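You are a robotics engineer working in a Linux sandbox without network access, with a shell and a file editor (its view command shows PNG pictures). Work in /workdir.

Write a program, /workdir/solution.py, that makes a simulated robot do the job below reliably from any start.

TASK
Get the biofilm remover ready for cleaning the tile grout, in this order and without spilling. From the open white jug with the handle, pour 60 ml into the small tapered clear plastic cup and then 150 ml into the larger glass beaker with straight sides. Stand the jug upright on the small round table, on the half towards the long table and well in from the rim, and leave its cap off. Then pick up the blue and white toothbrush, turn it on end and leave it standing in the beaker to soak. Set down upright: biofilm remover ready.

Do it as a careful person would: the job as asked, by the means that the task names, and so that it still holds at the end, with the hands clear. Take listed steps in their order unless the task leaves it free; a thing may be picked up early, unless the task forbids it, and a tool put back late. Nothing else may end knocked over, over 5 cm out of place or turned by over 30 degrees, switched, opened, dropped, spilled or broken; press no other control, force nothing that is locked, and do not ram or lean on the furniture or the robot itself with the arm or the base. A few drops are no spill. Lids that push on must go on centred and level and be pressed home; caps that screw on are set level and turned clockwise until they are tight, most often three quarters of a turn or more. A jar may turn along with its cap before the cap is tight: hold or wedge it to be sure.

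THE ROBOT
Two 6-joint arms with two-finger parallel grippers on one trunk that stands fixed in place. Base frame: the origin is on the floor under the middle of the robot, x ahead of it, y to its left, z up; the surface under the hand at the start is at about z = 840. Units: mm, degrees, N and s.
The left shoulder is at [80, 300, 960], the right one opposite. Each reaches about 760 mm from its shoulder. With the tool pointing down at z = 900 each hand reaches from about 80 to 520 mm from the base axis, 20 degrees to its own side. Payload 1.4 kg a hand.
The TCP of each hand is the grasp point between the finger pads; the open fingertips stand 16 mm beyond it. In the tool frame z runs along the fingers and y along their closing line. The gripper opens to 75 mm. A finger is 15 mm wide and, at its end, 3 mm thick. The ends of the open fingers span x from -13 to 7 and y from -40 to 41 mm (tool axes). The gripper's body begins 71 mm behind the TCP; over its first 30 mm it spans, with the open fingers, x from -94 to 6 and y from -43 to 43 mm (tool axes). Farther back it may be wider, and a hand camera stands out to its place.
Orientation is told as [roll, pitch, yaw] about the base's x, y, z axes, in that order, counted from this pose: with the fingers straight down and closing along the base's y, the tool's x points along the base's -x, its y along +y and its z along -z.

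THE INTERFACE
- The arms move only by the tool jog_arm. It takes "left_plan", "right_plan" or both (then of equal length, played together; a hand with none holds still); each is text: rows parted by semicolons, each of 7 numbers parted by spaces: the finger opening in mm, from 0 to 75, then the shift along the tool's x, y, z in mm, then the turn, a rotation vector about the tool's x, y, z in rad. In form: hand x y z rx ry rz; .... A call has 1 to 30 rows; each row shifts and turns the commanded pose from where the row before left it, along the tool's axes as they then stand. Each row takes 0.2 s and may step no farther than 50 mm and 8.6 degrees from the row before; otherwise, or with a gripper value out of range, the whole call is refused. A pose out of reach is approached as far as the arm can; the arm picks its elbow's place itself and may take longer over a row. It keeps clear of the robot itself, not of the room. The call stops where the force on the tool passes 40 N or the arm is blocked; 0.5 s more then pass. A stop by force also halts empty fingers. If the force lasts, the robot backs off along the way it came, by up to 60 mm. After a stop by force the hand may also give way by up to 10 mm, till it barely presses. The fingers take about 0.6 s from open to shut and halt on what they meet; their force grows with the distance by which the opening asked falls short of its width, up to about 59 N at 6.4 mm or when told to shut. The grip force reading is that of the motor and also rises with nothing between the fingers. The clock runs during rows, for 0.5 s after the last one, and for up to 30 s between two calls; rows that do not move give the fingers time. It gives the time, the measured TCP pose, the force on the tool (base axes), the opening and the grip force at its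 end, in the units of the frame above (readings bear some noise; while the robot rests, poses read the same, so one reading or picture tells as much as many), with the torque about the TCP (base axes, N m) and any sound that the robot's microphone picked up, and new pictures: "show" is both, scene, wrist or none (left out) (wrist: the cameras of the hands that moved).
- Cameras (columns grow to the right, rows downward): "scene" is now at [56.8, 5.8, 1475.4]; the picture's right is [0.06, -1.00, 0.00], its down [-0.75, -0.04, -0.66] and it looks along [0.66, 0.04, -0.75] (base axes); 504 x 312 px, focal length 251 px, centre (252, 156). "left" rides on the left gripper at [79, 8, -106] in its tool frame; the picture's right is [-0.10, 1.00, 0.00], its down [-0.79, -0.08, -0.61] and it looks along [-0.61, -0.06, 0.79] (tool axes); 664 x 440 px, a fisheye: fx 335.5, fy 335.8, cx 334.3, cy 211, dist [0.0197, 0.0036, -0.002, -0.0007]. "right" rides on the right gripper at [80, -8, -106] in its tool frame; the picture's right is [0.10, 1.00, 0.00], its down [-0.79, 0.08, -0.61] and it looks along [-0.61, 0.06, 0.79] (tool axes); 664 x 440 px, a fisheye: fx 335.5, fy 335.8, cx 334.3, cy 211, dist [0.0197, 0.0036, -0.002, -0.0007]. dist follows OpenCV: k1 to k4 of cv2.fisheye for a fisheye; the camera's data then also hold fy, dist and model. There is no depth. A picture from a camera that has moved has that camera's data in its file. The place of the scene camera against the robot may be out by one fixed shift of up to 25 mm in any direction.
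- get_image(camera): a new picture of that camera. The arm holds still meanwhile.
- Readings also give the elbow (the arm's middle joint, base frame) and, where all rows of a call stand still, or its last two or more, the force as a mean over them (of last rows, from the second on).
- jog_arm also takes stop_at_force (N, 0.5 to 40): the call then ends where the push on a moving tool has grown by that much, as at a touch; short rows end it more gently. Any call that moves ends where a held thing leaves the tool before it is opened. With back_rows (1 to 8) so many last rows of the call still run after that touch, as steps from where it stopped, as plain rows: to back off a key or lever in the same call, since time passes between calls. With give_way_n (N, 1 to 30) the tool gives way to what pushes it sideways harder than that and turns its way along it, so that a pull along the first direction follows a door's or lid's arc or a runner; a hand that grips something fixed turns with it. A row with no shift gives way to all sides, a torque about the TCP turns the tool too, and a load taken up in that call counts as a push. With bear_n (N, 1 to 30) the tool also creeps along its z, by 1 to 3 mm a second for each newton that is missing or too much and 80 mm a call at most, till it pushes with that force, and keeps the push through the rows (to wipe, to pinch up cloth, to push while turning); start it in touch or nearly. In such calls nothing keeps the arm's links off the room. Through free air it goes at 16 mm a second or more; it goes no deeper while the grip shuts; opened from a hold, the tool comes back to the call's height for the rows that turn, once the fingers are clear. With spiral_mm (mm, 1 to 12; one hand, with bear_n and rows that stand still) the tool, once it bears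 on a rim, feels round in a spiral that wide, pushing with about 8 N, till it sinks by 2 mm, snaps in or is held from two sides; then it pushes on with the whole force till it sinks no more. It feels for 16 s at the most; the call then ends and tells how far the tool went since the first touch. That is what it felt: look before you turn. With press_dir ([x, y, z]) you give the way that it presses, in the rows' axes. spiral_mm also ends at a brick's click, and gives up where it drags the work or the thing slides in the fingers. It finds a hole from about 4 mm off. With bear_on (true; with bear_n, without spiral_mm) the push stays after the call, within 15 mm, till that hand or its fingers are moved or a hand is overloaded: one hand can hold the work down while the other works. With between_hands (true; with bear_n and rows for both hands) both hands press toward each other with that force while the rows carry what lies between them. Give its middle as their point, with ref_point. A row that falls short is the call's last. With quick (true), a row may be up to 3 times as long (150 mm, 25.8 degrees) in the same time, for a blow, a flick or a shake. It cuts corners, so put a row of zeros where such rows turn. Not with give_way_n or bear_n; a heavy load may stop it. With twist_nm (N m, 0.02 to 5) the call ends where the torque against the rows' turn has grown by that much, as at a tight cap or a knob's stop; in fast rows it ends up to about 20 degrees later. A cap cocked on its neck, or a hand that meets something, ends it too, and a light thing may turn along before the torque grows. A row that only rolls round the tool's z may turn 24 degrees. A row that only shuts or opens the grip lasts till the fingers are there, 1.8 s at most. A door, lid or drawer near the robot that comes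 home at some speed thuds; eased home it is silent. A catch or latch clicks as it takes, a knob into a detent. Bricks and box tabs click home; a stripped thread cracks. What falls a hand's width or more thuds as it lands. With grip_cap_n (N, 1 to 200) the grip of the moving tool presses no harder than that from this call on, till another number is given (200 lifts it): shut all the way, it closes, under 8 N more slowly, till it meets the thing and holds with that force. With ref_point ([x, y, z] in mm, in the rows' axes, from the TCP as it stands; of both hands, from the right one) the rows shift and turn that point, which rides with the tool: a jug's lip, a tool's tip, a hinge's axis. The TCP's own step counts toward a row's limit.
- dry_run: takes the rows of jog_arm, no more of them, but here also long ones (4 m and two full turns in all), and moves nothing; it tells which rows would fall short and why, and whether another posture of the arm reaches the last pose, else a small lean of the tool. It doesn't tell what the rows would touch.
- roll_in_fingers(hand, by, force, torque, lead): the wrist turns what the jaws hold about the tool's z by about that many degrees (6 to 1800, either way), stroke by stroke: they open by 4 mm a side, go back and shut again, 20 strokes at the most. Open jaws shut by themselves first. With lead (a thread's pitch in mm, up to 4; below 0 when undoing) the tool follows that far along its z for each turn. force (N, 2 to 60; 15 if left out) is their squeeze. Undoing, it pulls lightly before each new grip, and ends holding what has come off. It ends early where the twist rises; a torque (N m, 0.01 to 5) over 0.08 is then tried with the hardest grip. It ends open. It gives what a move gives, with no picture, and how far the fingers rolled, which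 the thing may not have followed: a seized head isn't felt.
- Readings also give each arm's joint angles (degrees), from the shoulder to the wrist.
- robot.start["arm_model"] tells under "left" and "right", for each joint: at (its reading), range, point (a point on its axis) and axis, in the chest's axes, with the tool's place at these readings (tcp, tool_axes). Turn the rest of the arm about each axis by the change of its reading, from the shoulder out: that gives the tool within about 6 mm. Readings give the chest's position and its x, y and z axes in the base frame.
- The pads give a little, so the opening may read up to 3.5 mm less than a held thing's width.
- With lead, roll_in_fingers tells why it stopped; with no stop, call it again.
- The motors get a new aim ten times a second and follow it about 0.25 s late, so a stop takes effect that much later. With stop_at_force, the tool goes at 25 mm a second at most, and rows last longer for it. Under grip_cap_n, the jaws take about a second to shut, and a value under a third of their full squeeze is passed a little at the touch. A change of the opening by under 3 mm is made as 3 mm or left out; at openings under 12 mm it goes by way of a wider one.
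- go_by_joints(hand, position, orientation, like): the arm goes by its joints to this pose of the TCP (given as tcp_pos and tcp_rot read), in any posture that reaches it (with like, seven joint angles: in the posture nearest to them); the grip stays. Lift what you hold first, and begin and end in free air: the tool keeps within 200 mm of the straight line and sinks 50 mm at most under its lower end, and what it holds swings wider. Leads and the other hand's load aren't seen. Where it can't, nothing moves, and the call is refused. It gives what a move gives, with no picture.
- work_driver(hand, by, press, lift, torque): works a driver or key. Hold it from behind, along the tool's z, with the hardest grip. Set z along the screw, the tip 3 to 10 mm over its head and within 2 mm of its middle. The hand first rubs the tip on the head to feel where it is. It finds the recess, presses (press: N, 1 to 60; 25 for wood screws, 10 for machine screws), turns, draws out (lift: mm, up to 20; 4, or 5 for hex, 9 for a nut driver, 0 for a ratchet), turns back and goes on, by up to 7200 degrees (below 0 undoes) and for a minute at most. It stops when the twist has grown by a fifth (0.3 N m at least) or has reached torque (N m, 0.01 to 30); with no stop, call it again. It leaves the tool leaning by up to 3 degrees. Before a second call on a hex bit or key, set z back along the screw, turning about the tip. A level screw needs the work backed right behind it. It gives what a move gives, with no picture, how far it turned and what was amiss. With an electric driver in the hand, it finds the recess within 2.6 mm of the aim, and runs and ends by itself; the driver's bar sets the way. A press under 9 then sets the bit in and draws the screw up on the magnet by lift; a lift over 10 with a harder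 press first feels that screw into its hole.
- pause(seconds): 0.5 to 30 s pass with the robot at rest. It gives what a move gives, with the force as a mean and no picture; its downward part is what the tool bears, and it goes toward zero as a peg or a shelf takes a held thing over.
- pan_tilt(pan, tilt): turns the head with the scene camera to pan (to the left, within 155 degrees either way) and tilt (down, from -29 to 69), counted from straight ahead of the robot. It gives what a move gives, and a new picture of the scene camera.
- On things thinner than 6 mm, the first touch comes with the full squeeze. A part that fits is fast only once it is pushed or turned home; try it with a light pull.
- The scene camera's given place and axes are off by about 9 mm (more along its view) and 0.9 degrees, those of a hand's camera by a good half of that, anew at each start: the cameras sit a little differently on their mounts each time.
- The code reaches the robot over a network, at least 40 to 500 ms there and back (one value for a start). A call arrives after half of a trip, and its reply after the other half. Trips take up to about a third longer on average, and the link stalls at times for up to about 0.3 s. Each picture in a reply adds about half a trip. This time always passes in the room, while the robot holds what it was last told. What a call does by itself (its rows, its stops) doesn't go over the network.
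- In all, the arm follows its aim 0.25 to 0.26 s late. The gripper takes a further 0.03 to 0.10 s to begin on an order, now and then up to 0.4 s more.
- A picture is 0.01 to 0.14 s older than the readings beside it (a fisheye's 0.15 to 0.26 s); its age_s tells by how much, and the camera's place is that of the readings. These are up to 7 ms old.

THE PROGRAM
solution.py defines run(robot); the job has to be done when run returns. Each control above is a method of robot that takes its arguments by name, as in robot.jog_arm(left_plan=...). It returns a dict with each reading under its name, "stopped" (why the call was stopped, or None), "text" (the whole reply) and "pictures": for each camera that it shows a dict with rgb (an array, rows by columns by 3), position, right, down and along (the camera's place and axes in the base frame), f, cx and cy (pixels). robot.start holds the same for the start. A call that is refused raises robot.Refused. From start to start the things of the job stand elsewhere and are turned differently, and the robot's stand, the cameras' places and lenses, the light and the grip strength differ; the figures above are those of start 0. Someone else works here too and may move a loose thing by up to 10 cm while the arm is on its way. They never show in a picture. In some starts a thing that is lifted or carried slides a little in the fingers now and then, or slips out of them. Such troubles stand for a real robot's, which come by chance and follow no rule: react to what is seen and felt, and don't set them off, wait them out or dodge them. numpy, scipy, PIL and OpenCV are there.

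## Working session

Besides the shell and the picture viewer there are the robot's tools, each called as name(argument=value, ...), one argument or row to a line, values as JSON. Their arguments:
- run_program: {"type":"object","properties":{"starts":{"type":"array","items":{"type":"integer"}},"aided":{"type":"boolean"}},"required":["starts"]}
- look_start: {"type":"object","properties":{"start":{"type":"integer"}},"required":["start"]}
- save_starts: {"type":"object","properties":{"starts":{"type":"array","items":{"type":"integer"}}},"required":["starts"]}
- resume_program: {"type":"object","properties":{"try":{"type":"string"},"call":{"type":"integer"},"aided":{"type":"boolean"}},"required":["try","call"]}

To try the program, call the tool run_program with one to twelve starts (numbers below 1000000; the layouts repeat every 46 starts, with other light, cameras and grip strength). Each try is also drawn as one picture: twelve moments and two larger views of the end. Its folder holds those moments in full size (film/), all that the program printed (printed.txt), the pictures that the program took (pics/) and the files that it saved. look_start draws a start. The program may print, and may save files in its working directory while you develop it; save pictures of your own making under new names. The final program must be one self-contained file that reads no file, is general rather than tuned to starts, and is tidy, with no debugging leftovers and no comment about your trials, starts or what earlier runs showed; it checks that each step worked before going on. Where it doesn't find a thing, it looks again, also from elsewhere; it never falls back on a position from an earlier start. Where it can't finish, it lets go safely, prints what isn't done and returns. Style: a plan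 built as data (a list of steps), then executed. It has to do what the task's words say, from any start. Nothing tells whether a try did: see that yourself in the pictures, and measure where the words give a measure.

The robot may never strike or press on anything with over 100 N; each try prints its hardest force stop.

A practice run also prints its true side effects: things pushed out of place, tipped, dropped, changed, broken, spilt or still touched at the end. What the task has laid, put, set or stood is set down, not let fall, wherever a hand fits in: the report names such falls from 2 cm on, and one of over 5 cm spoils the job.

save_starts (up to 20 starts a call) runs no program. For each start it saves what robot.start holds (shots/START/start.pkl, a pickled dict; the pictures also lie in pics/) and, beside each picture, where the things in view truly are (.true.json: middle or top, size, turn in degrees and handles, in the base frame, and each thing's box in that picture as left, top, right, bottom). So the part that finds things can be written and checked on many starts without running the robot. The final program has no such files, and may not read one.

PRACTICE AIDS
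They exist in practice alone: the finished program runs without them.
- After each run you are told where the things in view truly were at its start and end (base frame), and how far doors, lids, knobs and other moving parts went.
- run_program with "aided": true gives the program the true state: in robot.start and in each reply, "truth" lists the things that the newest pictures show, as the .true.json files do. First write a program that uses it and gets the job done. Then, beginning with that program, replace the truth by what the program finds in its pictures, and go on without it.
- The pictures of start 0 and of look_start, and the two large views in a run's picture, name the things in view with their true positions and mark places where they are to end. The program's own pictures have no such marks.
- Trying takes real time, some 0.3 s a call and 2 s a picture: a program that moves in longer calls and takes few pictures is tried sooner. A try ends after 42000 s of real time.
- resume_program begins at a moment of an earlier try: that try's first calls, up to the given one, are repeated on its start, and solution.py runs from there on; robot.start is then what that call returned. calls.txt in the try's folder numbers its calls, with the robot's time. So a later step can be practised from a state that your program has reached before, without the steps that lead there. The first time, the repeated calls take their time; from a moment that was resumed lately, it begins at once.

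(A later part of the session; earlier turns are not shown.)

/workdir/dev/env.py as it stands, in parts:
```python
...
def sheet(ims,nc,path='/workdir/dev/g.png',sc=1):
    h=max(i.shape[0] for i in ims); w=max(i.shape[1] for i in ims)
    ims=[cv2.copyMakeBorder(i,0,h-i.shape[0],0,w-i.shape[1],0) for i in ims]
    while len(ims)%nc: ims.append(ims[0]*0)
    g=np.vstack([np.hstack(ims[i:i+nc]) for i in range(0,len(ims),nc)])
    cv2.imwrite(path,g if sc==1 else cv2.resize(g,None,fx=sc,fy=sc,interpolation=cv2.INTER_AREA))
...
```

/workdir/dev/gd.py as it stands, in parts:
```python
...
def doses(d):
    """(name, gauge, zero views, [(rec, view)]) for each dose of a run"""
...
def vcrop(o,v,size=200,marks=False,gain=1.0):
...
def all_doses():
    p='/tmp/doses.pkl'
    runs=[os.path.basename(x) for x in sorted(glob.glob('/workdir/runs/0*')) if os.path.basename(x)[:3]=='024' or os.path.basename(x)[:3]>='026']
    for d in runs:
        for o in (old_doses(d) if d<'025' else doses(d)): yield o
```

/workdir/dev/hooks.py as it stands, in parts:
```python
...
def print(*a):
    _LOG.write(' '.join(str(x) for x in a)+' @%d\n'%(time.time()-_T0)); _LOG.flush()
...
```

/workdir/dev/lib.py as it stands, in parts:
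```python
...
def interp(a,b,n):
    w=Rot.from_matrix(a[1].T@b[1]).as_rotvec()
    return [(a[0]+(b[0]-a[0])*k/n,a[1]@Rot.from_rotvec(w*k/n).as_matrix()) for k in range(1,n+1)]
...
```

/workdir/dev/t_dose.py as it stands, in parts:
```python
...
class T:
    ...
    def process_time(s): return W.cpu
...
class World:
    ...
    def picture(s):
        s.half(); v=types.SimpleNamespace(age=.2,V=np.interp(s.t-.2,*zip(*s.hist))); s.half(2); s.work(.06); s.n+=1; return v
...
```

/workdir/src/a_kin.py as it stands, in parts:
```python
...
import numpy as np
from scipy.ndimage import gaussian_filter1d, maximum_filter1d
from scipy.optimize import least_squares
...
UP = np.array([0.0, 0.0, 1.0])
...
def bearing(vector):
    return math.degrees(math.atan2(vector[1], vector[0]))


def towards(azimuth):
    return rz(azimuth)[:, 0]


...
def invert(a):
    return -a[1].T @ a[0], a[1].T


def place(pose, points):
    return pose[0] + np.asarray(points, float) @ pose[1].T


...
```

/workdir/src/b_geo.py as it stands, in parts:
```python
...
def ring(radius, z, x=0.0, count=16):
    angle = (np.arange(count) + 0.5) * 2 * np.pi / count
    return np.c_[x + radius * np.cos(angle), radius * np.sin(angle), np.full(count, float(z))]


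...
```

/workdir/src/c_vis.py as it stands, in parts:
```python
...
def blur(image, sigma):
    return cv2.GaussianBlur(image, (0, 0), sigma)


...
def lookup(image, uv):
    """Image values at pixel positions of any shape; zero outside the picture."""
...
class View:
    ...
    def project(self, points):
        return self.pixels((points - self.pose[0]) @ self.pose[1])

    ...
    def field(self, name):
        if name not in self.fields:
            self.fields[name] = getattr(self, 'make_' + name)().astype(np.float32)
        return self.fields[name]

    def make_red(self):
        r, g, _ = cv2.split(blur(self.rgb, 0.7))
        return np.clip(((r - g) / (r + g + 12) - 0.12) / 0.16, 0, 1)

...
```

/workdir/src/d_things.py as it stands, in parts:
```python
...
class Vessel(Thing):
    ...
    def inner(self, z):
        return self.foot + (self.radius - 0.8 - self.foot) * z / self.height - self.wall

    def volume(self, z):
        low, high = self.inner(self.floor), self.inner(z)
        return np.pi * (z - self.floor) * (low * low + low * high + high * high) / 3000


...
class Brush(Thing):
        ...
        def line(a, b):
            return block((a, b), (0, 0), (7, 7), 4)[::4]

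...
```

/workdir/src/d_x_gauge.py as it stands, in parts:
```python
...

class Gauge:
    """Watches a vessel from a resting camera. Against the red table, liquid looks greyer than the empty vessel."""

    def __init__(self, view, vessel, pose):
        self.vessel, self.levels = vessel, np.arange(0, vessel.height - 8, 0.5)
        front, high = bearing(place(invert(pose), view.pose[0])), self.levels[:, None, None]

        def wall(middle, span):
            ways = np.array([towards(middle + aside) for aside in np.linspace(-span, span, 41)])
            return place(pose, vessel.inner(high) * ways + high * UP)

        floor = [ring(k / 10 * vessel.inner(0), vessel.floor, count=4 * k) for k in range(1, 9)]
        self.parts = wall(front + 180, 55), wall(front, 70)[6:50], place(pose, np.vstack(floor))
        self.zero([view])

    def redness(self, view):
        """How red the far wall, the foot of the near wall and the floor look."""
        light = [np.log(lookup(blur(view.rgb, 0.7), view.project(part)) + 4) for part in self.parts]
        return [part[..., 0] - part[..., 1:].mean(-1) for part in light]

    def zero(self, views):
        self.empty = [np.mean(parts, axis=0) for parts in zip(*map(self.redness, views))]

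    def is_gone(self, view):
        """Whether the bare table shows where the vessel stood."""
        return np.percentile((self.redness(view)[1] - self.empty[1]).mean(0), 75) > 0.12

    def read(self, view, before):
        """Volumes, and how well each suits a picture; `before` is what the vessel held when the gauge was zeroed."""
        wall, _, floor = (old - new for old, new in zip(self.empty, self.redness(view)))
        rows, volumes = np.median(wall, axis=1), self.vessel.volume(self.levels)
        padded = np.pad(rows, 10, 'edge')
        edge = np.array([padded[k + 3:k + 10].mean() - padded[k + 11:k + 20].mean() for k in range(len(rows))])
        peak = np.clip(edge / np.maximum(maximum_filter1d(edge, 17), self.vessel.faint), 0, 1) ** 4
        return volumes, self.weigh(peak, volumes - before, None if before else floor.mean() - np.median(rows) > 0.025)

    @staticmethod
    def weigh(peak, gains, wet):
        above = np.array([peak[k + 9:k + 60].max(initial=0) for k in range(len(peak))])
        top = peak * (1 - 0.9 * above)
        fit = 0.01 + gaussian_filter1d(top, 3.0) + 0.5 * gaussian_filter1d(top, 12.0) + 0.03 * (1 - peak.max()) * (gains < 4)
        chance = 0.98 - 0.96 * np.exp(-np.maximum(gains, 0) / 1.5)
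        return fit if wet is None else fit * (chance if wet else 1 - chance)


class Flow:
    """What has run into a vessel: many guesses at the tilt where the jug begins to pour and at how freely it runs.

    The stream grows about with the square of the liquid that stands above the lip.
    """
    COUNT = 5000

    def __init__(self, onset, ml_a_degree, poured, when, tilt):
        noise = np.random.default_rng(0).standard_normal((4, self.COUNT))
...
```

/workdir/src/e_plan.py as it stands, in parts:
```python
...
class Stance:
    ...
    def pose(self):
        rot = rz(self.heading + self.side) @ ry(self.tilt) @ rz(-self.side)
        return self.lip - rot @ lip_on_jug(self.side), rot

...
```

```bash
cd /workdir && cat dev/g2.py dev/t_g2.py dev/gd.py dev/log1.py dev/aid2.py dev/dry.py dev/hooks.py dev/mk.sh
```

```text
class Gauge2:
    def __init__(self, view, vessel, pose, amount):
        self.vessel, heights = vessel, np.arange(vessel.floor, vessel.height, 0.5)
        self.levels = heights[vessel.volume(heights) < 1.25 * amount + 20]
        eye = place(invert(pose), view.pose[0])
        ways = np.array([towards(bearing(eye) + 180 + aside) for aside in np.degrees(np.arcsin(np.linspace(-0.85, 0.85, 35)))])
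        high = np.arange(vessel.floor + 3, self.levels[-1] + 4, 0.75)[:, None, None]
        wall = vessel.inner(high) * ways + high * UP
        back = (eye - wall) / np.linalg.norm((eye - wall)[..., :2], axis=-1, keepdims=True)
        near = wall[..., 2] - 2 * np.sum(wall[..., :2] * back[..., :2], axis=-1) * back[..., 2] * (vessel.inner(high + 10) / vessel.inner(high))[..., 0] ** 0.5
        self.far, self.near = wall[..., 2].ravel(), near.ravel()
        floor = [ring(k / 10 * vessel.inner(0), vessel.floor, count=4 * k) for k in range(1, 9)]
        self.wall, self.floor = place(pose, wall), place(pose, np.vstack(floor))

    def looks(self, view, points):
        light = np.log(lookup(blur(view.rgb, 0.7), view.project(points)) + 4)
        return np.stack([light[..., 0] - light[..., 1:].mean(-1), light.mean(-1)], -1)

    def zero(self, views):
        self.empty, self.dry = (np.mean([self.looks(view, part) for view in views], axis=0) for part in (self.wall, self.floor))

    def misfit(self, view):
        change = median_filter(self.looks(view, self.wall) - self.empty, (1, MED, 1)).reshape(-1, 2)
        empty = gaussian_filter(self.empty, (1, 1, 0)).reshape(-1, 2)
        shades = np.c_[np.ones(len(empty)), empty - empty.mean(0)][:, :NS]
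        out = []
        for level in self.levels:
            wet, body = (np.clip((level - z) / SOFT + 0.5, 0, 1)[:, None] for z in (self.far, self.near))
            terms = np.c_[wet * shades, body * shades, np.ones(len(empty))]
            if GRAD: terms = np.c_[terms, self.far / 50]
            share = np.linalg.solve(terms.T @ terms + 0.02 * np.eye(terms.shape[1]), terms.T @ change)
            out.append(np.mean(np.square(change - terms @ share), axis=0))
        return np.array(out)
exec(open('/workdir/dev/gd.py').read())
from scipy.ndimage import median_filter,gaussian_filter
MED,NS,SOFT,GRAD=7,2,3.0,0
exec(' '.join(sys.argv[1:]))
exec(open('/workdir/dev/g2.py').read())
ims=[]
for d in ('026_start12','026_start19','026_start26'):
    for o in doses(d):
        g=Gauge2(o['zero'][0],o['vessel'],o['pose'],60 if o['name']=='cup' else 150); g.zero(o['zero']); t=time.process_time()
        M=np.array([g.misfit(v) for r,v in o['reads']]); M=np.log(M+[.003**2,.006**2]); M-=M.min(1,keepdims=True); vol=g.vessel.volume(g.levels)
        T=M[...,0]+.5*M[...,1]; T-=T.min(1,keepdims=True)
        print(d,o['name'],vol[T.argmin(1)].round().astype(int),'cpu %.3f'%((time.process_time()-t)/len(M)))
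        for A in (M[...,0],M[...,1],T):
            im=cv2.resize((255*np.exp(-6*A.T[::-1])).astype(np.uint8),(360,260),interpolation=cv2.INTER_NEAREST); im=cv2.applyColorMap(im,cv2.COLORMAP_INFERNO)
            for ml in ((30,60) if o['name']=='cup' else (50,100,150)):
                y=int(260*(1-np.interp(ml,vol,np.linspace(0,1,len(vol))))); cv2.line(im,(0,y),(360,y),(0,160,0))
            ims.append(cv2.copyMakeBorder(im,2,2,2,2,0,value=(255,255,255)))
sheet([ims[3*i+j] for j in range(3) for i in range(len(ims)//3)],len(ims)//3)
exec(open('/workdir/dev/rec.py').read())
def doses(d):
    """(name, gauge, zero views, [(rec, view)]) for each dose of a run"""
    R=REC(d); out=[]; zs=[]
    for r in R:
        if 'pic' not in r: continue
        if r['stack'][-2]=='__init__':
            if len(zs)==3: zs=[]
            zs.append(RV(d,r['n'],R)[0])
            if len(zs)==3: out.append(dict(run=d,zero=zs,reads=[],places=r['places']))
        elif 'dose' in r: out[-1]['reads'].append((r,RV(d,r['n'],R)[0])); out[-1]['name']=r['dose']['name']
    for o in out:
        if 'name' in o:
            o['pose']=o['places'][o['name']]; o['vessel']=THINGS[o['name']]
            o['gauge']=Gauge(o['zero'][0],o['vessel'],o['pose']); o['gauge'].zero(o['zero'])
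    return [o for o in out if 'name' in o]
def vcrop(o,v,size=200,marks=False,gain=1.0):
    ves=o['vessel']; c=v.project(place(o['pose'],[0,0,ves.height*.55])); h=int(np.linalg.norm(v.project(place(o['pose'],[0,0,ves.height]))-v.project(o['pose'][0]))*.85)
    im=np.clip(v.rgb[:,:,::-1]*gain,0,255).astype(np.uint8); sc=size/(2*h)
    M=np.array([[-sc,0,size*.4+sc*c[0]],[0,-sc,size/2+sc*c[1]]]); im=cv2.warpAffine(im,M,(int(size*.8),size),flags=cv2.INTER_CUBIC)
    if marks:
        for ml in ((30,60,90) if o['name']=='cup' else (50,100,150,200)):
            z=np.interp(ml,ves.volume(np.arange(90.)),np.arange(90.))
            for p in v.project(place(o['pose'],ring(ves.inner(z),z,count=24))): cv2.circle(im,tuple((M@np.r_[p,1]).round().astype(int)),1,(0,255,255) if ml in(60,150) else (255,255,0),-1)
    return im
def old_doses(d):
    R=REC(d); out=[]
    for name in ('cup','beaker'):
        L=[r for r in R if 'pic' in r and r['pic'].endswith('left.png') and r.get('tag') and r['tag'][0]==name and r['tag'][1] not in(42,'after')]
        if len(L)<4: continue
        v0,r=RV(d,L[0]['n'],R); pose,sc=locate(v0,THINGS[name],r['places'][name],np.array([0,0,40.]),10,1.5)
        if sc>.25: out.append(dict(run=d,name=name,zero=[v0],pose=pose,vessel=THINGS[name],reads=[(r,RV(d,r['n'],R)[0]) for r in L[1:]]))
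    return out
def all_doses():
    p='/tmp/doses.pkl'
    runs=[os.path.basename(x) for x in sorted(glob.glob('/workdir/runs/0*')) if os.path.basename(x)[:3]=='024' or os.path.basename(x)[:3]>='026']
    for d in runs:
        for o in (old_doses(d) if d<'025' else doses(d)): yield o
# logging of perception against the truth (where aided)
_J=[]; _i4=Job.__init__
def _init4(s,robot): _i4(s,robot); _J.append(s)
Job.__init__=_init4
def _name(t): return [k for k,v in THINGS.items() if v is t][0]
def _err(name,pose):
    try: t=true_pose(_J[0].robot,name)
    except Exception: return ''
    return 'err %s %s'%((pose[0]-t[0])[:2],'' if THINGS[name].round else '%.0f'%wrap(heading_of(pose)-heading_of(t)))
def _wrap(name,say,owner=None):
    f=getattr(owner,name) if owner else globals()[name]
    def g(*a,**k):
        t=time.process_time(); r=f(*a,**k)
        try: print('      .',name,say(r,*a,**k),'cpu %.1f'%(time.process_time()-t))
        except Exception as e: print('      .',name,'log failed',repr(e))
        return r
    setattr(owner,name,g) if owner else globals().__setitem__(name,g)
_wrap('find_table',lambda r,v:'%s %.0f %.2f'%(r[0][0],heading_of(r[0]),r[1]))
_wrap('level_by_planks',lambda r,v,t,d:'%.2f turn %s shift %s'%(r,turn_of(v.pose[1]@v.reported[1].T),v.pose[0]-v.reported[0]))
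_wrap('match',lambda r,*a:'%s %.2f'%r)
_wrap('nudge',lambda r,v,t,p,d:'%s %.2f moved %s %s'%(_name(t),r[1],(r[0][0]-p[0])[:2],_err(_name(t),r[0])))
_wrap('search',lambda r,v,t,*a:'%s %.2f %s'%(_name(t),r[1],_err(_name(t),r[0])))
_wrap('locate',lambda r,v,t,p,*a:'%s %.2f moved %s turn %s'%(_name(t),r[1],place(r[0],a[0])-place(p,a[0]),'' if t.round else turn_of(r[0][1]@p[1].T)))
_wrap('fuse',lambda r,s,d:'%s from %s'%(r,[x[0] for x in s]))
_wrap('find',lambda r,s,n,*a:'%s %s %s'%(n,r,_err(n,s.places[n]) if r else ''),Job)
_wrap('close_look',lambda r,s,*a:'%s offset %s'%(r,s.right.offset),Job)
_wrap('brush_stands',lambda r,s:r,Job)
def _lip(r,s,pour,*a):
    if not s.robot.truth: return ''
    t=true_jug(s.robot,s.load.pose[1]); b=s.load.pose; l=lip_on_jug(pour.side); v=true_pose(s.robot,pour.name)[0]
    return '## LIP %s true lip-vessel %s believed-true %s tilt %.1f true %.1f turn err %s'%(pour.name,place(t,l)-v,place(b,l)-s.places[pour.name][0]-place(t,l)+v,s.stance(pour.side).tilt,math.degrees(math.acos(t[1][2,2])),turn_of(b[1]@t[1].T))
_wrap('sight_lip',_lip,Job)
_wrap('prepare',lambda r,s,n:'## PLAN %s side %d heading %.0f lip z %.0f onset %.1f grip %s'%(n,r[0].side,r[0].heading,r[0].lip[2]-TABLE,r[0].onset,s.load.grip[0]),Job)
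_att=Job.attempt
def _att2(s,step,args): print('##',step.__name__,args); return _att(s,step,args)
Job.attempt=_att2
_ti=Trouble.__init__
def _ti2(s,*a): _ti(s,*a); print('## TROUBLE',*a)
Trouble.__init__=_ti2
def _di(s,*a): print('## DROPPED')
Dropped.__init__=_di
_wrap('see_load',lambda r,s,*a:'%s grip %s pivot %s'%(r,s.load.grip[0],turn_of(s.load.grip[1]@aim(0,0).T)),Job)
def _gone(r,s,v): return '%s %.3f'%(r,np.percentile((s.redness(v)[1]-s.empty[1]).mean(0),75))
_wrap('is_gone',_gone,Gauge)
def _watch(r,s,name,busy):
    e=compose(s.left.pose,(CAMERA_ON_TOOL['left'],np.eye(3)))[0]-s.places[name][0]; s.tag=(name,'watch'); s.gauges=getattr(s,'gauges',[])+[r]
    return '## WATCH %s az %.0f dist %.0f high %.0f far redness %s'%(name,bearing(e),np.hypot(*e[:2]),e[2],100*np.median(r.empty[0][10:100:20],axis=1))
_wrap('watch',_watch,Job)
def _read(r,s,after):
    f=s.flow; vol,fit=s.gauge.last; s.job.tag=(s.pour.name,f.tilt)
    _REC[-1].update(dose=dict(name=s.pour.name,when=f.time,tilts=list(f.tilts),trip=s.trip,poured=s.job.poured[s.pour.name],onset=s.pour.onset,m=s.pour.ml_a_degree,side=s.pour.side,vol=vol,fit=fit))
    return '## READ t %.2f tilt %.1f best %.0f (%.2f) poured %.1f [%.0f %.0f] stream %.1f onset %.1f k %.2f'%(f.time,f.tilt,vol[fit.argmax()],fit.max(),f.likely(f.poured),f.likely(f.poured,.1),f.likely(f.poured,.9),f.likely(f.stream(f.tilt,f.poured)),f.likely(f.onset),1000*f.likely(f.freeness))
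_gr=Gauge.read
def _gr2(s,*a): s.last=_gr(s,*a); return s.last
Gauge.read=_gr2
_wrap('read',_read,Dose)
def _tip(r,s,tilt):
    j=s.job; out='## TIP %.1f got %.1f trip %.2f'%(tilt,s.flow.tilt,s.trip)
    if j.robot.truth:
        t=true_jug(j.robot,j.load.pose[1]); d=place(t,lip_on_jug(s.pour.side))-true_pose(j.robot,s.pour.name)[0]
        out+=' true %.1f lip ahead/aside/z %s'%(math.degrees(math.acos(t[1][2,2])),d@rz(s.pour.heading+s.pour.side))
    return out
_wrap('tip',_tip,Dose)
# perception replaced by truth: for the mock only
def _find(s,name,views,radius=None): s.places[name]=true_pose(s.robot,name); return True
def _find_table(v): return (true_pose(SPY[0],'beaker')[0]+[72,-228,0],rz(45)),1.0
SPY=[]; _i3=Job.__init__
def _init3(s,robot): _i3(s,robot); SPY.append(robot)
Job.__init__=_init3; Job.find=_find; find_table=_find_table
match=lambda v,p,r:(np.zeros(3),0.0); level_by_planks=lambda *a:0.0
Job.close_look=lambda s,*a: True
Gauge.is_gone=lambda s,v: False
nudge=lambda v,t,p,d:(p,1.0); locate=lambda v,t,p,*a:(p,1.0)
Job.brush_stands=lambda s: True
def _dose(s,pour,gauge,amount):
    d=Dose(s,pour,gauge); d.sleep=lambda x:None; d.read(0); d.tip(pour.onset+2); d.tip(pour.onset+8); d.tip(pour.onset-3); s.poured[pour.name]=amount; d.onset()
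Job.dose=_dose
# no pouring: tilts are kept at 50 degrees or less
Job.dose=lambda s,pour,gauge,amount: s.poured.update({pour.name:amount})
_br=Job.bring
def _br2(s,stance):
    if stance.tilt>50: stance=s._pour.at(50.0)
    _br(s,stance)
Job.bring=_br2
_pr=Job.prepare
def _pr2(s,name): r=_pr(s,name); s._pour=r[0]; return r
Job.prepare=_pr2


# ======================= development hooks (never in the final program)
import os, sys, time, pickle, threading, traceback
_wd=threading.Timer(WATCHDOG,lambda: os._exit(3)); _wd.daemon=True; _wd.start()
_T0=time.time(); _LOG=open('log.txt','w'); _REC=[]
np.set_printoptions(precision=1,suppress=True,linewidth=200)
def print(*a):
    _LOG.write(' '.join(str(x) for x in a)+' @%d\n'%(time.time()-_T0)); _LOG.flush()
TRUE=dict(pail=None,jug='biofilm remover jug',beaker='lab beaker',cup='dosing cup',brush='toothbrush',cap='jug cap')
class Spy:
    def __init__(s,robot):
        s._r=robot; s.start=robot.start; s.Refused=robot.Refused; s.n=0; s.truth={}; s.seen={}; s.eat(robot.start); s.job=None; pickle.dump(robot.start,open('start.pkl','wb'))
    def eat(s,r):
        for t in r.get('truth') or []: s.truth[t['name']]=t; s.seen[t['name']]=s.n
    def __getattr__(s,name):
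        f=getattr(s._r,name)
        def call(**k):
            s.n+=1
            assert s.n<1500
            try: r=f(**k)
            except s.Refused as e:
                _REC.append(dict(n=s.n,call=name,args=k,refused=str(e),stack=[])); print('%3d REFUSED'%s.n,name,e,k if name!='jog_arm' else ''); raise
            s.eat(r); s.last=r
            st=[x.name for x in traceback.extract_stack()[:-1] if x.name not in('<module>','call','run','_run')][-5:]
            rec={kk:v for kk,v in r.items() if kk not in('pictures','text')}; rec.update(n=s.n,call=name,args=k,stack=st,real=time.time()-_T0)
            j=s.job
            if j is not None: rec.update(places=dict(j.places),table=j.table,fix={a.hand:(a.offset,a.twist) for a in(j.left,j.right)},grip=j.load and j.load.grip,brush_grip=j.brush_grip,tag=getattr(j,'tag',None))
            _REC.append(rec)
            if s.n%4==0: s.dump()
            h=k.get('hand') or k.get('camera') or ('left' if 'left_plan' in k else 'right'); h=h if h!='scene' else 'right'
            if 'time_s' not in r: print('%3d %s %s'%(s.n,name,k),'/'.join(st[-4:])); return r
            print('%3d t=%.1f %s %s'%(s.n,r['time_s'],name,h),'/'.join(st[-3:]),r[h+'_tcp_pos'],'w',r[h+'_width'],'F',r[h+'_force'],('STOPPED '+str(r['stopped'])) if r.get('stopped') else '')
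            return r
        return call
    def dump(s): pickle.dump(_REC,open('rec.pkl','wb'))
def true_pose(spy,name):
    if name=='pail': return on_table(np.array(spy.truth['pail handle']['pivot'])),rz(0)
    t=spy.truth[TRUE[name]]
    return on_table(t['centre']),rz(t['yaw']+180*(name=='jug'))
def true_jug(spy,R0):
    t=spy.truth[TRUE['jug']]; c=np.array(t['centre']); hv=np.array(t['handles'][0])-c
    def res(w):
        R=turn(w)@R0
        return np.r_[R@[-28.5,0,84]-hv,1.5*wrap(bearing(-R[:,0])-t['yaw']),1.5*(math.degrees(math.acos(min(1,R[2,2])))-t['tilt'])]
    R=turn(least_squares(res,np.zeros(3)+1e-2).x)@R0
    return c-R@[0,0,98],R
_init=Job.__init__
def _init2(s,robot): _init(s,robot); robot.job=s
Job.__init__=_init2
_move=Load.move
def _move2(s,jug,borne=1.0):
    try: return _move(s,jug,borne)
    finally:
        p=s.pose; print('      load err',p[0]-jug[0],turn_of(p[1]@jug[1].T),'dq',joints('right',s.arm.read)[0]-joints('right',s.arm.as_read(compose(jug,s.grip)))[0],'borne',borne)
Load.move=_move2
_run=run
def run(robot):
    spy=Spy(robot)
    try: _run(spy)
    except BaseException: print('## EXC',traceback.format_exc())
    finally: spy.dump(); print('## END')
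#!/bin/bash
# mk.sh WATCHDOG extra.py...   builds solution.py with dev hooks
cd /workdir; W=$1; shift
(cat src/[a-z]_*.py; echo; echo "WATCHDOG=$W"; cat dev/hooks.py; for f in "$@"; do cat dev/$f; done) > solution.py
```

```bash
cd /workdir && cat dev/rec.py dev/env.py dev/t_reg.py; sed -n 1,200p dev/mock2.py; cat dev/mockall.sh
```

```text
exec(open('/workdir/dev/env.py').read())
TRUE=dict(jug='biofilm remover jug',beaker='lab beaker',cup='dosing cup',brush='toothbrush',cap='jug cap')
from cam import with_pics
def REC(d): return with_pics(f'/workdir/runs/{d}')
def rpy(r): return rz(r[2])@ry(r[1])@rx(r[0])@FINGERS_DOWN
def readpose(r,h): return np.array(r[h+'_tcp_pos']),rpy(r[h+'_tcp_rot'])
def tr(r,n):
    for t in r.get('truth') or []:
        if t['name']==TRUE.get(n,n): return t
def true_jug(t,R0):
    c=np.array(t['centre']); hv=np.array(t['handles'][0])-c
    def res(w):
        R=turn(w)@R0
        return np.r_[R@[-28.5,0,84]-hv,1.5*wrap(bearing(-R[:,0])-t['yaw']),1.5*(math.degrees(math.acos(min(1,R[2,2])))-t['tilt'])]
    R=turn(least_squares(res,np.zeros(3)+1e-2).x)@R0
    return c-R@[0,0,98],R
def RV(d,n,R=None):
    """view of call n with the pose that the program believed, and the record"""
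    R=R or REC(d); r=[x for x in R if x['n']==n][0]; cam=r['pic'][:-4].split('_')[-1]; v=View(load(r['pic']))
    if cam!='scene':
        last=[x for x in R if x['n']<=n and 'time_s' in x][-1]; v.read=readpose(last,cam); v.pivot=v.read[0]; v.cover(cam,last[cam+'_width'])
        v.mount=compose(invert(v.read),v.reported); v.tool=compose(v.read,r['error'][cam]) if 'error' in r else (v.read[0]+r['fix'][cam][0],v.read[1]@r['fix'][cam][1]); v.pivot=v.tool[0]; v.pose=compose(v.tool,v.mount); v.time=last['time_s']
    return v,r
def truths(R,n):
    T={}
    for x in R:
        if x['n']<=n:
            for t in x.get('truth') or []: T[t['name']]=t
    out={k:(on_table(T[v]['centre']),rz(T[v]['yaw']+180*(k=='jug'))) for k,v in TRUE.items() if v in T}
    if 'pail handle' in T: out['pail']=(on_table(T['pail handle']['pivot']),rz(0))
    return out
def show(im,v,thing,pose,col=(0,255,0),sc=1,r=.7):
    eye=place(invert(pose),v.pose[0]); o=thing.outline(eye)
    if len(o): dots(im,v.project(place(pose,o[:,:3])),col,sc,r)
    else: dots(im,v.project(place(pose,thing.marks(eye)[0][1])),col,sc,r)
def crop(im,uv,w=100,h=None):
    h=h or w; u,v=np.clip(uv,[w,h],[im.shape[1]-w,im.shape[0]-h]).astype(int); return im[v-h:v+h,u-w:u+w].copy()
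import sys,glob,time,json,pickle,os; sys.path.insert(0,'/workdir/dev')
exec(''.join(open(f).read() for f in sorted(glob.glob('/workdir/src/[a-f]_*.py'))))
from cam import load; from lay import layout
def V(path,opening=75):
    v=View(load(path))
    for h in ('left','right'):
        if path.endswith(h+'.png'): v.cover(h,opening)
    return v
def bgr(v): return np.clip(v.rgb[:,:,::-1],0,255).astype(np.uint8).copy()
def dots(im,uv,col=(0,255,0),sc=1,r=1):
    for p in np.reshape(uv,(-1,2)):
        if np.abs(p).max()<5000: cv2.circle(im,(int((p[0]+.5)*sc*16),int((p[1]+.5)*sc*16)),int(r*16),col,-1,cv2.LINE_AA,4)
def sheet(ims,nc,path='/workdir/dev/g.png',sc=1):
    h=max(i.shape[0] for i in ims); w=max(i.shape[1] for i in ims)
    ims=[cv2.copyMakeBorder(i,0,h-i.shape[0],0,w-i.shape[1],0) for i in ims]
    while len(ims)%nc: ims.append(ims[0]*0)
    g=np.vstack([np.hstack(ims[i:i+nc]) for i in range(0,len(ims),nc)])
    cv2.imwrite(path,g if sc==1 else cv2.resize(g,None,fx=sc,fy=sc,interpolation=cv2.INTER_AREA))
np.set_printoptions(precision=1,suppress=True,linewidth=170)
exec(open('/workdir/dev/rec.py').read())
import re
for d in sys.argv[1:]:
    R=REC(d); log=open(f'/workdir/runs/{d}/log.txt').read()
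    for r in R:
        if 'pic' in r and 'look' in r['stack'] and r['table'] is not None:
            v,_=RV(d,r['n'],R); p0=v.pose; t=time.process_time()
            flat,val=register(v,r['table'],r['places'])
            m=re.search(r'\n *%d get_image.*\n.*planks ([\d.]+).*\n.*match \[.*\] ([-\d.]+)'%r['n'],log)
            print(d[2:],r['n'],r['pic'][-9:-4],r['stack'][-4][:6].ljust(6),'old',m and m.groups(),'new %.2f %.2f'%(flat,val),'turn',turn_of(v.pose[1]@p0[1].T),'sh',v.pose[0]-p0[0],'cpu %.1f'%(time.process_time()-t),flush=True)
"""kinematic stand-in with things attached to the hand; catches exceptions and endless loops"""
import sys,pickle,json,copy,importlib.util,os,glob
sys.path.insert(0,'/workdir/dev')
exec(open('/workdir/src/a_kin.py').read())
def rpy(r): return rz(r[2])@ry(r[1])@rx(r[0])@FINGERS_DOWN
class Refused(Exception): pass
class Mock:
    Refused=Refused
    def __init__(s,st):
        s.start=pickle.load(open(f'/workdir/shots/{st}/start.pkl','rb')); th={}
        for c in ['scene','left','right']:
            for t in json.load(open(f'/workdir/shots/{st}/pics/000_{c}.true.json'))['things']: th.setdefault(t['name'],t)
        b=th['lab beaker']['centre']; th.setdefault('jug cap',dict(name='jug cap',centre=[b[0]-27,b[1]-329,851],yaw=0,tilt=0))
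        s.start['truth']=list(th.values()); s.d=copy.deepcopy(s.start); s.th={t['name']:t for t in s.d['truth']}; s.held=None
        s.cmd={h:(np.array(s.d[h+'_tcp_pos']),rpy(s.d[h+'_tcp_rot'])) for h in('left','right')}; s.open={'left':75,'right':75}
        s.P={n:(np.array(s.th[n]['centre']),rz(s.th[n]['yaw'])) for n in('biofilm remover jug','toothbrush')}
    def out(s,cam=None):
        for h in s.cmd:
            p=s.cmd[h]; w=s.open[h]
            if h=='right':
                if w<5 and not s.held:
                    n=min(s.P,key=lambda n:np.linalg.norm(s.P[n][0]-p[0])-60*(n[0]=='b')*(p[0][2]>900)+200*(n[0]=='b')*(p[0][2]<900)); s.held=(n,compose(invert(p),s.P[n]),14 if n[0]=='t' else 34 if p[0][2]>1000 else 60)
                if w>=5: s.held=None
                if s.held:
                    n,rel,w=s.held
                    if w==60:
                        q0=q=joints(h,p)[0]
                        for _ in range(6): q=q0+9*give(h,q,place(rel,[0,0,-43]))
                        lo,hi=0,1
                        for k in np.linspace(1,0,41):
                            p=chain(h,q0+k*(q-q0))[0]
                            if place(compose(p,rel),[0,0,-98])[2]>839: break
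                    c,R=s.P[n]=compose(p,rel)
                    s.th[n].update(centre=list(c),handles=[list(c+R@[28.5,0,84])],yaw=bearing(R[:,0]),tilt=math.degrees(math.acos(min(1,R[2,2]))))
            s.d[h+'_tcp_pos']=[round(float(x),1) for x in p[0]]; s.d[h+'_tcp_rot']=angles_of(p[1]); s.d[h+'_width']=w; s.d[h+'_finger_force']=59*bool(s.held)
        s.d['time_s']+=1; r=dict(s.d); r['stopped']=None; r['pictures']={}
        if cam:
            pic=dict(s.start['pictures'][cam])
            if cam!='scene':
                t0=(np.array(s.start[cam+'_tcp_pos']),rpy(s.start[cam+'_tcp_rot'])); t=(np.array(s.d[cam+'_tcp_pos']),rpy(s.d[cam+'_tcp_rot']))
                c=compose(t,compose(invert(t0),(np.array(pic['position']),np.array([pic['right'],pic['down'],pic['along']]).T)))
                pic.update(position=c[0],right=c[1][:,0],down=c[1][:,1],along=c[1][:,2],rgb=np.full_like(pic['rgb'],90))
            r['pictures'][cam]=pic
        return r
    def jog_arm(s,left_plan=None,right_plan=None,**k):
        for h,pl in (('left',left_plan),('right',right_plan)):
            if not pl: continue
            rows=pl.split(';'); assert len(rows)<=30
            for row in rows:
                v=np.array(row.split(),float); assert np.linalg.norm(v[1:4])<=50 and np.linalg.norm(v[4:])<=0.1501,row
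                s.cmd[h]=compose(s.cmd[h],(v[1:4],turn(np.degrees(v[4:])))); s.open[h]=v[0]
                if ease(h,s.cmd[h])<-1: print('MOCK out of reach',h,s.cmd[h][0].round(),joints(h,s.cmd[h]))
        return s.out('left' if k.get('show') else None)
    def go_by_joints(s,hand,position,orientation,**k):
        s.cmd[hand]=(np.array(position),rpy(orientation)); return s.out()
    def pause(s,**k): return s.out()
    def get_image(s,camera): return {k:v for k,v in s.out(camera).items() if k in('stopped','truth','pictures')}
    def pan_tilt(s,**k): return s.out('scene')
if __name__=='__main__':
  for st in sys.argv[1:]:
    os.makedirs('/tmp/mock'+st,exist_ok=True); os.chdir('/tmp/mock'+st)
    sp=importlib.util.spec_from_file_location('sol','/workdir/solution.py'); m=importlib.util.module_from_spec(sp); sp.loader.exec_module(m)
    m.run(Mock(int(st))); t=open('log.txt').read(); print(st,t[t.index('## EXC'):][-700:] if '## EXC' in t else 'OK '+t.split('\n')[-3][:12]+t.split('\n')[-2])
#!/bin/bash
cd /workdir; (timeout 560 python3 dev/mock2.py $(seq 0 2 45) > /tmp/ma.txt 2>&1 &); timeout 560 python3 dev/mock2.py $(seq 1 2 45) > /tmp/mb.txt 2>&1; sleep 8; cat /tmp/ma.txt /tmp/mb.txt | cut -c1-150
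```

```bash
cd /workdir && python3 - <<'E'
s=open('src/d_x_gauge.py').read()
i=s.index('class Gauge:'); j=s.index('class Flow:')
new='''class Gauge:
    """Watches a vessel from a resting camera. Against the red table, liquid looks greyer than the empty vessel.

    The far wall loses a share of its redness, and a little besides, where it is seen through the liquid's surface;
    likewise where it is seen through the liquid's side. LOSS holds these four and a change all over.
    """
    LOSS, DOUBT = np.array([0.8, 0.01, 0.6, 0.03, 0.0]), np.array([0.12, 0.015, 0.22, 0.03, 0.015])
    PATCHES = 40

    def __init__(self, view, vessel, pose):
        self.vessel, self.pose, self.eye = vessel, pose, place(invert(pose), view.pose[0])
        near = np.array([towards(bearing(self.eye) + aside) for aside in np.linspace(-70, 70, 41)])
        high = np.arange(3.0, 25.0)[:, None, None]
        self.foot = place(pose, vessel.inner(high) * near + high * UP)
        self.floor = place(pose, np.vstack([ring(k / 10 * vessel.inner(0), vessel.floor, count=4 * k) for k in range(1, 9)]))
        self.stood = self.redness(view, self.foot)

    @staticmethod
    def redness(view, points):
        light = np.log(lookup(view.field('smooth'), view.project(points)) + 4)
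        return light[..., 0] - light[..., 1:].mean(-1)

    def is_gone(self, view):
        """Whether the bare table shows where the vessel stood."""
        return np.percentile((self.redness(view, self.foot) - self.stood).mean(0), 75) > 0.12

    def zero(self, views, before, most):
        """Takes in pictures of the vessel while it holds `before` ml, to read up to `most` ml afterwards."""
        vessel, self.before = self.vessel, before
        levels = np.arange(vessel.floor, vessel.height, 0.5)
        levels = levels[vessel.volume(levels) < most]
        self.volumes, high = vessel.volume(levels), np.arange(vessel.floor + 3, levels[-1] + 4, 0.75)[:, None, None]
        asides = np.degrees(np.arcsin(np.linspace(-0.85, 0.85, 35)))
        wall = vessel.inner(high) * np.array([towards(bearing(self.eye) + 180 + aside) for aside in asides]) + high * UP
        back = (self.eye - wall) / np.linalg.norm((self.eye - wall)[..., :2], axis=-1, keepdims=True)
        entry = wall[..., 2] - 2 * np.sum((wall * back)[..., :2], axis=-1) * back[..., 2]
        self.wall = place(self.pose, wall)
        self.empty, self.dry = (np.mean([self.redness(view, part) for view in views], 0) for part in (self.wall, self.floor))
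        wet, deep = (np.clip((levels[:, None] - z.ravel()) / 3 + 0.5, 0, 1) for z in (wall[..., 2], entry))
        fresh, red = 1 - wet[np.searchsorted(self.volumes, before)], blur(self.empty, 1.0).ravel()
        terms = [zone * fresh * shade for zone in (wet - deep, deep) for shade in (red, 1.0)] + [np.ones_like(wet)]
        self.terms = np.stack(terms, 1).astype(np.float32)
        self.gram = self.terms @ self.terms.transpose(0, 2, 1) / red.size

    def read(self, view):
        """How well each of the gauge's volumes suits a picture."""
        loss = np.maximum(median_filter(self.empty - self.redness(view, self.wall), (1, 7)), -0.03).ravel()
        moments, scatter = self.terms @ loss / loss.size, 0.04 ** 2
        for _ in range(2):
            hold = scatter / self.PATCHES / self.DOUBT ** 2
            shares = np.linalg.solve(self.gram + np.diag(hold), (moments + hold * self.LOSS)[..., None])[..., 0]
            misfit = np.mean(loss ** 2) + hold @ self.LOSS ** 2 - np.sum(shares * (moments + hold * self.LOSS), axis=1)
            scatter = misfit.min() + 0.012 ** 2
        fit = np.exp(-self.PATCHES / 2 * (misfit - misfit.min()) / scatter)
        fit = 0.01 + gaussian_filter1d(fit, 2.0) + 0.5 * gaussian_filter1d(fit, 10.0)
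        if self.before:
            return fit
        chance = 0.98 - 0.96 * np.exp(-self.volumes / 1.5)
        wet = np.mean(self.dry - self.redness(view, self.floor)) - np.median(loss[-len(loss) // 5:]) > 0.025
        return fit * (chance if wet else 1 - chance)


'''
open('src/d_x_gauge.py','w').write(s[:i]+new+s[j:])
s=open('src/a_kin.py').read()
s=s.replace('from scipy.ndimage import gaussian_filter1d, maximum_filter1d','from scipy.ndimage import gaussian_filter1d, median_filter')
open('src/a_kin.py','w').write(s)
s=open('src/c_vis.py').read()
s=s.replace('''    def make_red(self):
        r, g, _ = cv2.split(blur(self.rgb, 0.7))
''','''    def make_smooth(self):
        return blur(self.rgb, 0.7)

    def make_red(self):
        r, g, _ = cv2.split(self.field('smooth'))
''')
open('src/c_vis.py','w').write(s)
s=open('dev/gd.py').read()
s=s.replace("            o['gauge']=Gauge(o['zero'][0],o['vessel'],o['pose']); o['gauge'].zero(o['zero'])\n","")
open('dev/gd.py','w').write(s)
E
grep -n maximum_filter1d src/*
cat > dev/t_g3.py <<'E'
exec(open('/workdir/dev/gd.py').read())
exec(' '.join(a for a in sys.argv[1:] if '=' in a))
ims=[]; runs=[a for a in sys.argv[1:] if '=' not in a]
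for o in ([o for d in runs for o in doses(d)] if runs else all_doses()):
        g=Gauge(o['zero'][0],o['vessel'],o['pose']); t=time.process_time(); g.zero(o['zero'],0.0,1.25*(60 if o['name']=='cup' else 150)+20); t1=time.process_time()
        F=np.array([g.read(v) for r,v in o['reads']]); vol=g.volumes
        print(o['run'],o['name'],vol[F.argmax(1)].round().astype(int),'cpu %.2f %.3f'%(t1-t,(time.process_time()-t1)/len(F)),'C0 %.2f'%np.median(g.empty))
        A=F/F.max(1,keepdims=True)
        im=cv2.resize((255*A.T[::-1]**.5).astype(np.uint8),(360,240),interpolation=cv2.INTER_NEAREST); im=cv2.applyColorMap(im,cv2.COLORMAP_INFERNO)
        for ml in ((30,60) if o['name']=='cup' else (50,100,150)):
            y=int(240*(1-np.interp(ml,vol,np.linspace(0,1,len(vol))))); cv2.line(im,(0,y),(360,y),(0,160,0))
        cv2.putText(im,o['run']+' '+o['name'],(4,14),0,.45,(255,255,255))
        ims.append(cv2.copyMakeBorder(im,2,2,2,2,0,value=(255,255,255)))
sheet(ims,4)
E
python3 dev/t_g3.py
```

```text
024_start0 cup [ 0  0  0  0  0  0  0  0  2  4 13 20 20 20 27 33 33 33 32 31] cpu 0.04 0.008 C0 0.18
024_start0 beaker [ 0  0  0  0  0  0  3  3  9  9 29 41] cpu 0.04 0.008 C0 0.59
024_start1 cup [ 0  0  0  0  0  0  0  0  2 95 95  8  9  9 11 11 14 17 17] cpu 0.02 0.006 C0 -0.03
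024_start1 beaker [  0   0   3   0 206 206 206 206 206 206] cpu 0.02 0.007 C0 0.26
024_start10 cup [ 0  0  0  0  0  0  0  0  2  2  2  2  3  9 10 10 10 11 11] cpu 0.02 0.006 C0 0.15
024_start10 beaker [ 0  0  0  0  0  5  9 10  7] cpu 0.03 0.007 C0 0.51
024_start12 cup [ 0  0  0  0  0  0  0  0  0  0  2  3  8 10 58 43 17 47 17 58 53] cpu 0.02 0.006 C0 0.01
024_start12 beaker [ 3  3  3  9 24 33 34 46 67 82 94] cpu 0.05 0.007 C0 0.47
024_start13 cup [ 0  0  0  0  0  0  0  0  0  0  0  2 84 84  9  9 10 84 13 15 15] cpu 0.02 0.006 C0 0.13
024_start14 cup [ 0  0  0  0  0  0  0  0  0  2  2  2  2  2  8  7  6 10 10] cpu 0.01 0.005 C0 0.04
024_start14 beaker [ 0  0  0  0  3  5  9 12] cpu 0.02 0.005 C0 0.41
024_start15 cup [ 0  0  0  0  0  0  6 29 31 31 30  9 17  9 10 10] cpu 0.02 0.006 C0 -0.03
024_start15 beaker [  0   0 172 172 172 172 172 172] cpu 0.02 0.006 C0 0.15
024_start2 cup [ 0  0  0  0  0  0  0  0  2  2 63 65 60 62 63 61 62 62 62] cpu 0.02 0.006 C0 0.01
024_start5 cup [ 0  0  0  0  0  0  0  0  6 13 11 16 16 19 19 18 18 18] cpu 0.02 0.006 C0 0.00
024_start5 beaker [ 0  0  0  0  0  3  3 10  9] cpu 0.02 0.006 C0 0.44
024_start8 beaker [  0   0   0   0   0   0   0   0   0   3   9   3  12  26  36  51  62  70  70  70  94  96  99 103 105 108 110 110] cpu 0.02 0.006 C0 0.59
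026_start1 cup [0 0 0 0 3 0 3] cpu 0.02 0.006 C0 0.13
026_start12 cup [ 0  0  3  4 25 27 31 47 46 46] cpu 0.02 0.006 C0 0.08
026_start19 cup [ 0  0 84 14 13 31 36 40 44 47 59 53 62 61 61 61 62 72 81 88 92 95 95 95] cpu 0.02 0.006 C0 0.01
026_start19 beaker [  0   0   9   5  55  21  63  67  93 103 106 108 115 125 141 141 139] cpu 0.06 0.010 C0 0.21
026_start26 cup [ 0  0 95 57 40 51 51 51 51 54 59 59 58] cpu 0.02 0.006 C0 0.16
026_start26 beaker [  0   0   3   5  31  29  72  79  89  91 103 111 120 123 127 132 136 149 149 149] cpu 0.03 0.006 C0 0.22
026_start5 cup [ 0  0 71  0  0  0  0 71 68  0  0  0 68  0  0  0  0] cpu 0.02 0.004 C0 0.03
```

View /workdir/dev/g.png

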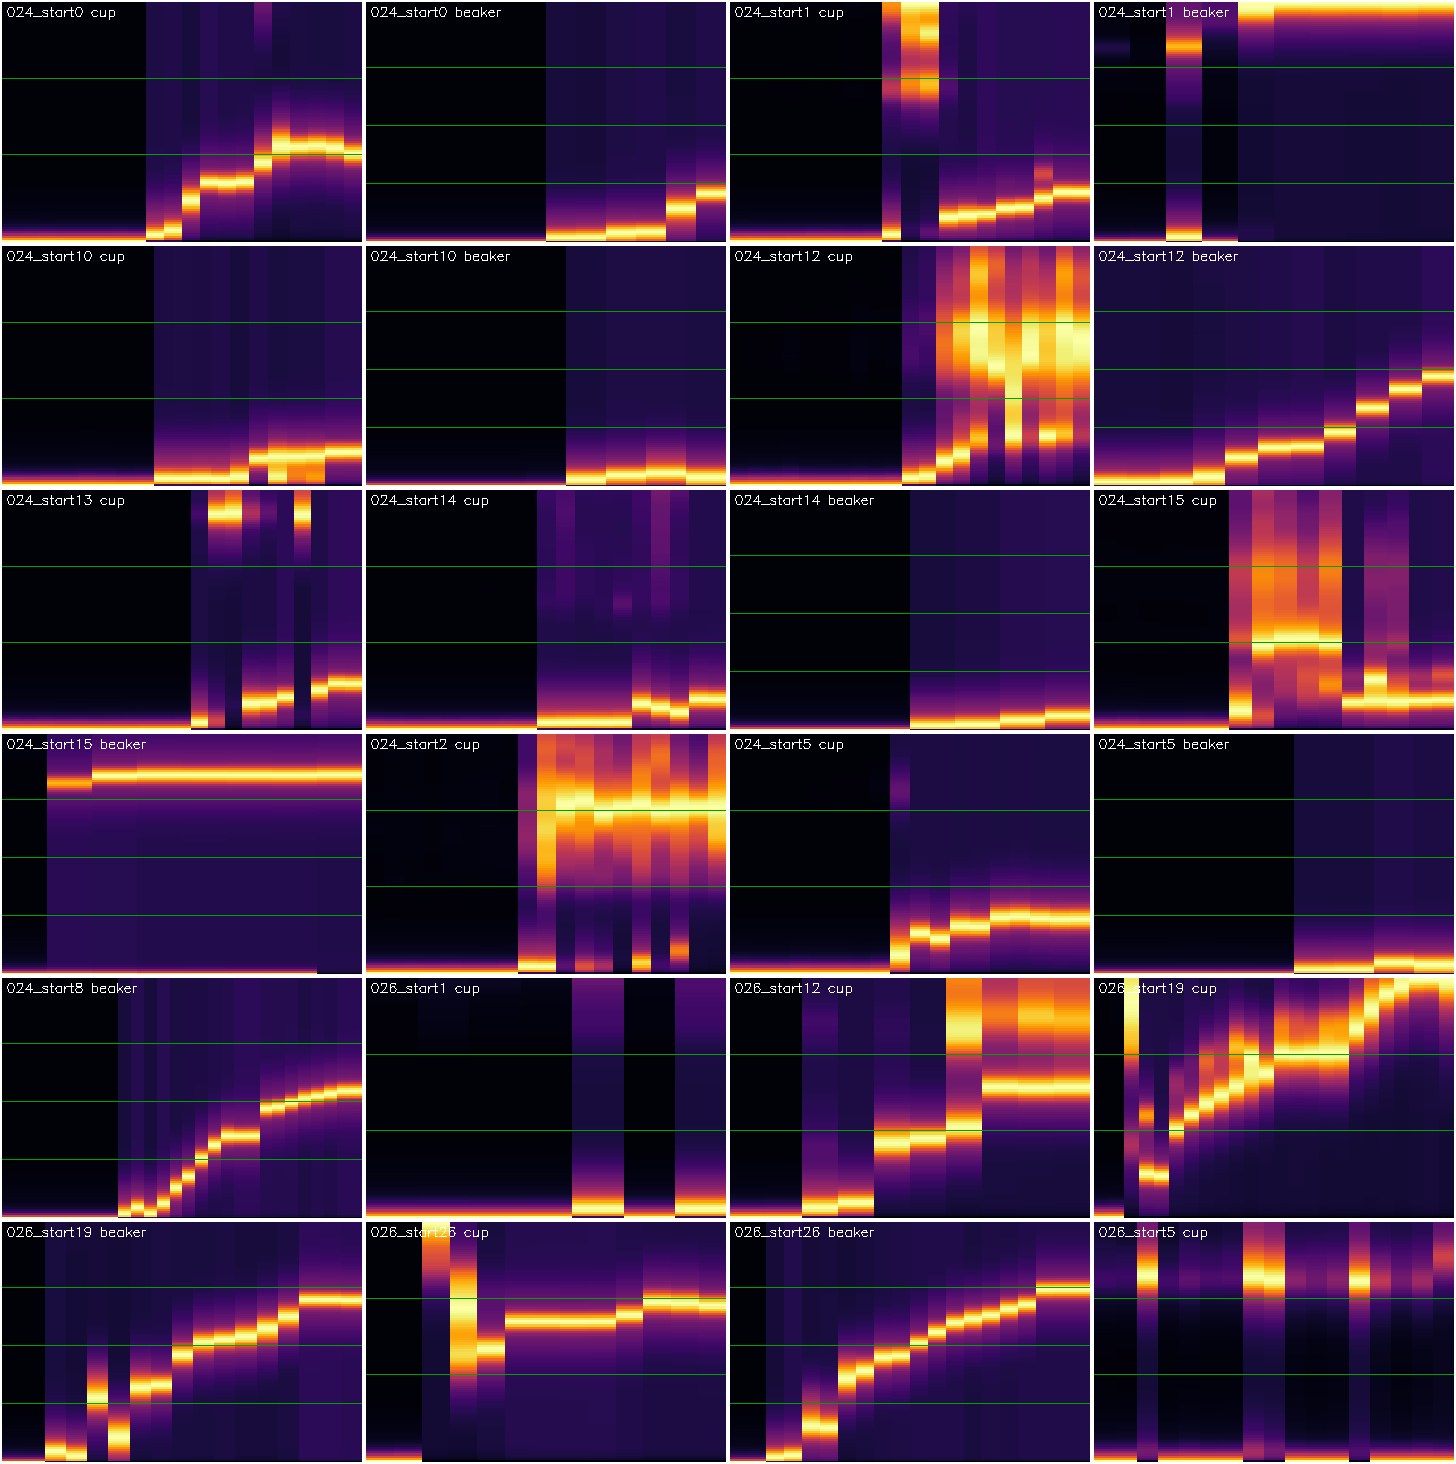

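```bash
cd /workdir && cat > dev/t_g4.py <<'E'
exec(open('/workdir/dev/gd.py').read())
want={'026_start12':[2,4,7,9],'026_start19':[2,4,8,15],'026_start26':[2,3,4,12],'024_start2':[9,10,14,18],'024_start12':[11,13,15,20],'024_start1':[9,10,14,18]}
ims=[]
for o in all_doses():
    if o['name']=='cup' and o['run'] in want:
        z=o['zero'][0]; ims.append(vcrop(o,z,220))
        for k in want[o['run']]:
            v=o['reads'][k][1]; ims.append(vcrop(o,v,220))
        def red(v): l=np.log(blur(v.rgb,.7)+4); return l[...,0]-l[...,1:].mean(-1)
        import copy
        for k in want[o['run']][::2]+want[o['run']][-1:]:
            w=copy.copy(z); w.rgb=np.repeat((60+900*(red(z)-red(o['reads'][k][1])))[...,None],3,2); ims.append(vcrop(o,w,220))
sheet(ims,8)
E
python3 dev/t_g4.py
```

```text
(no output)
```

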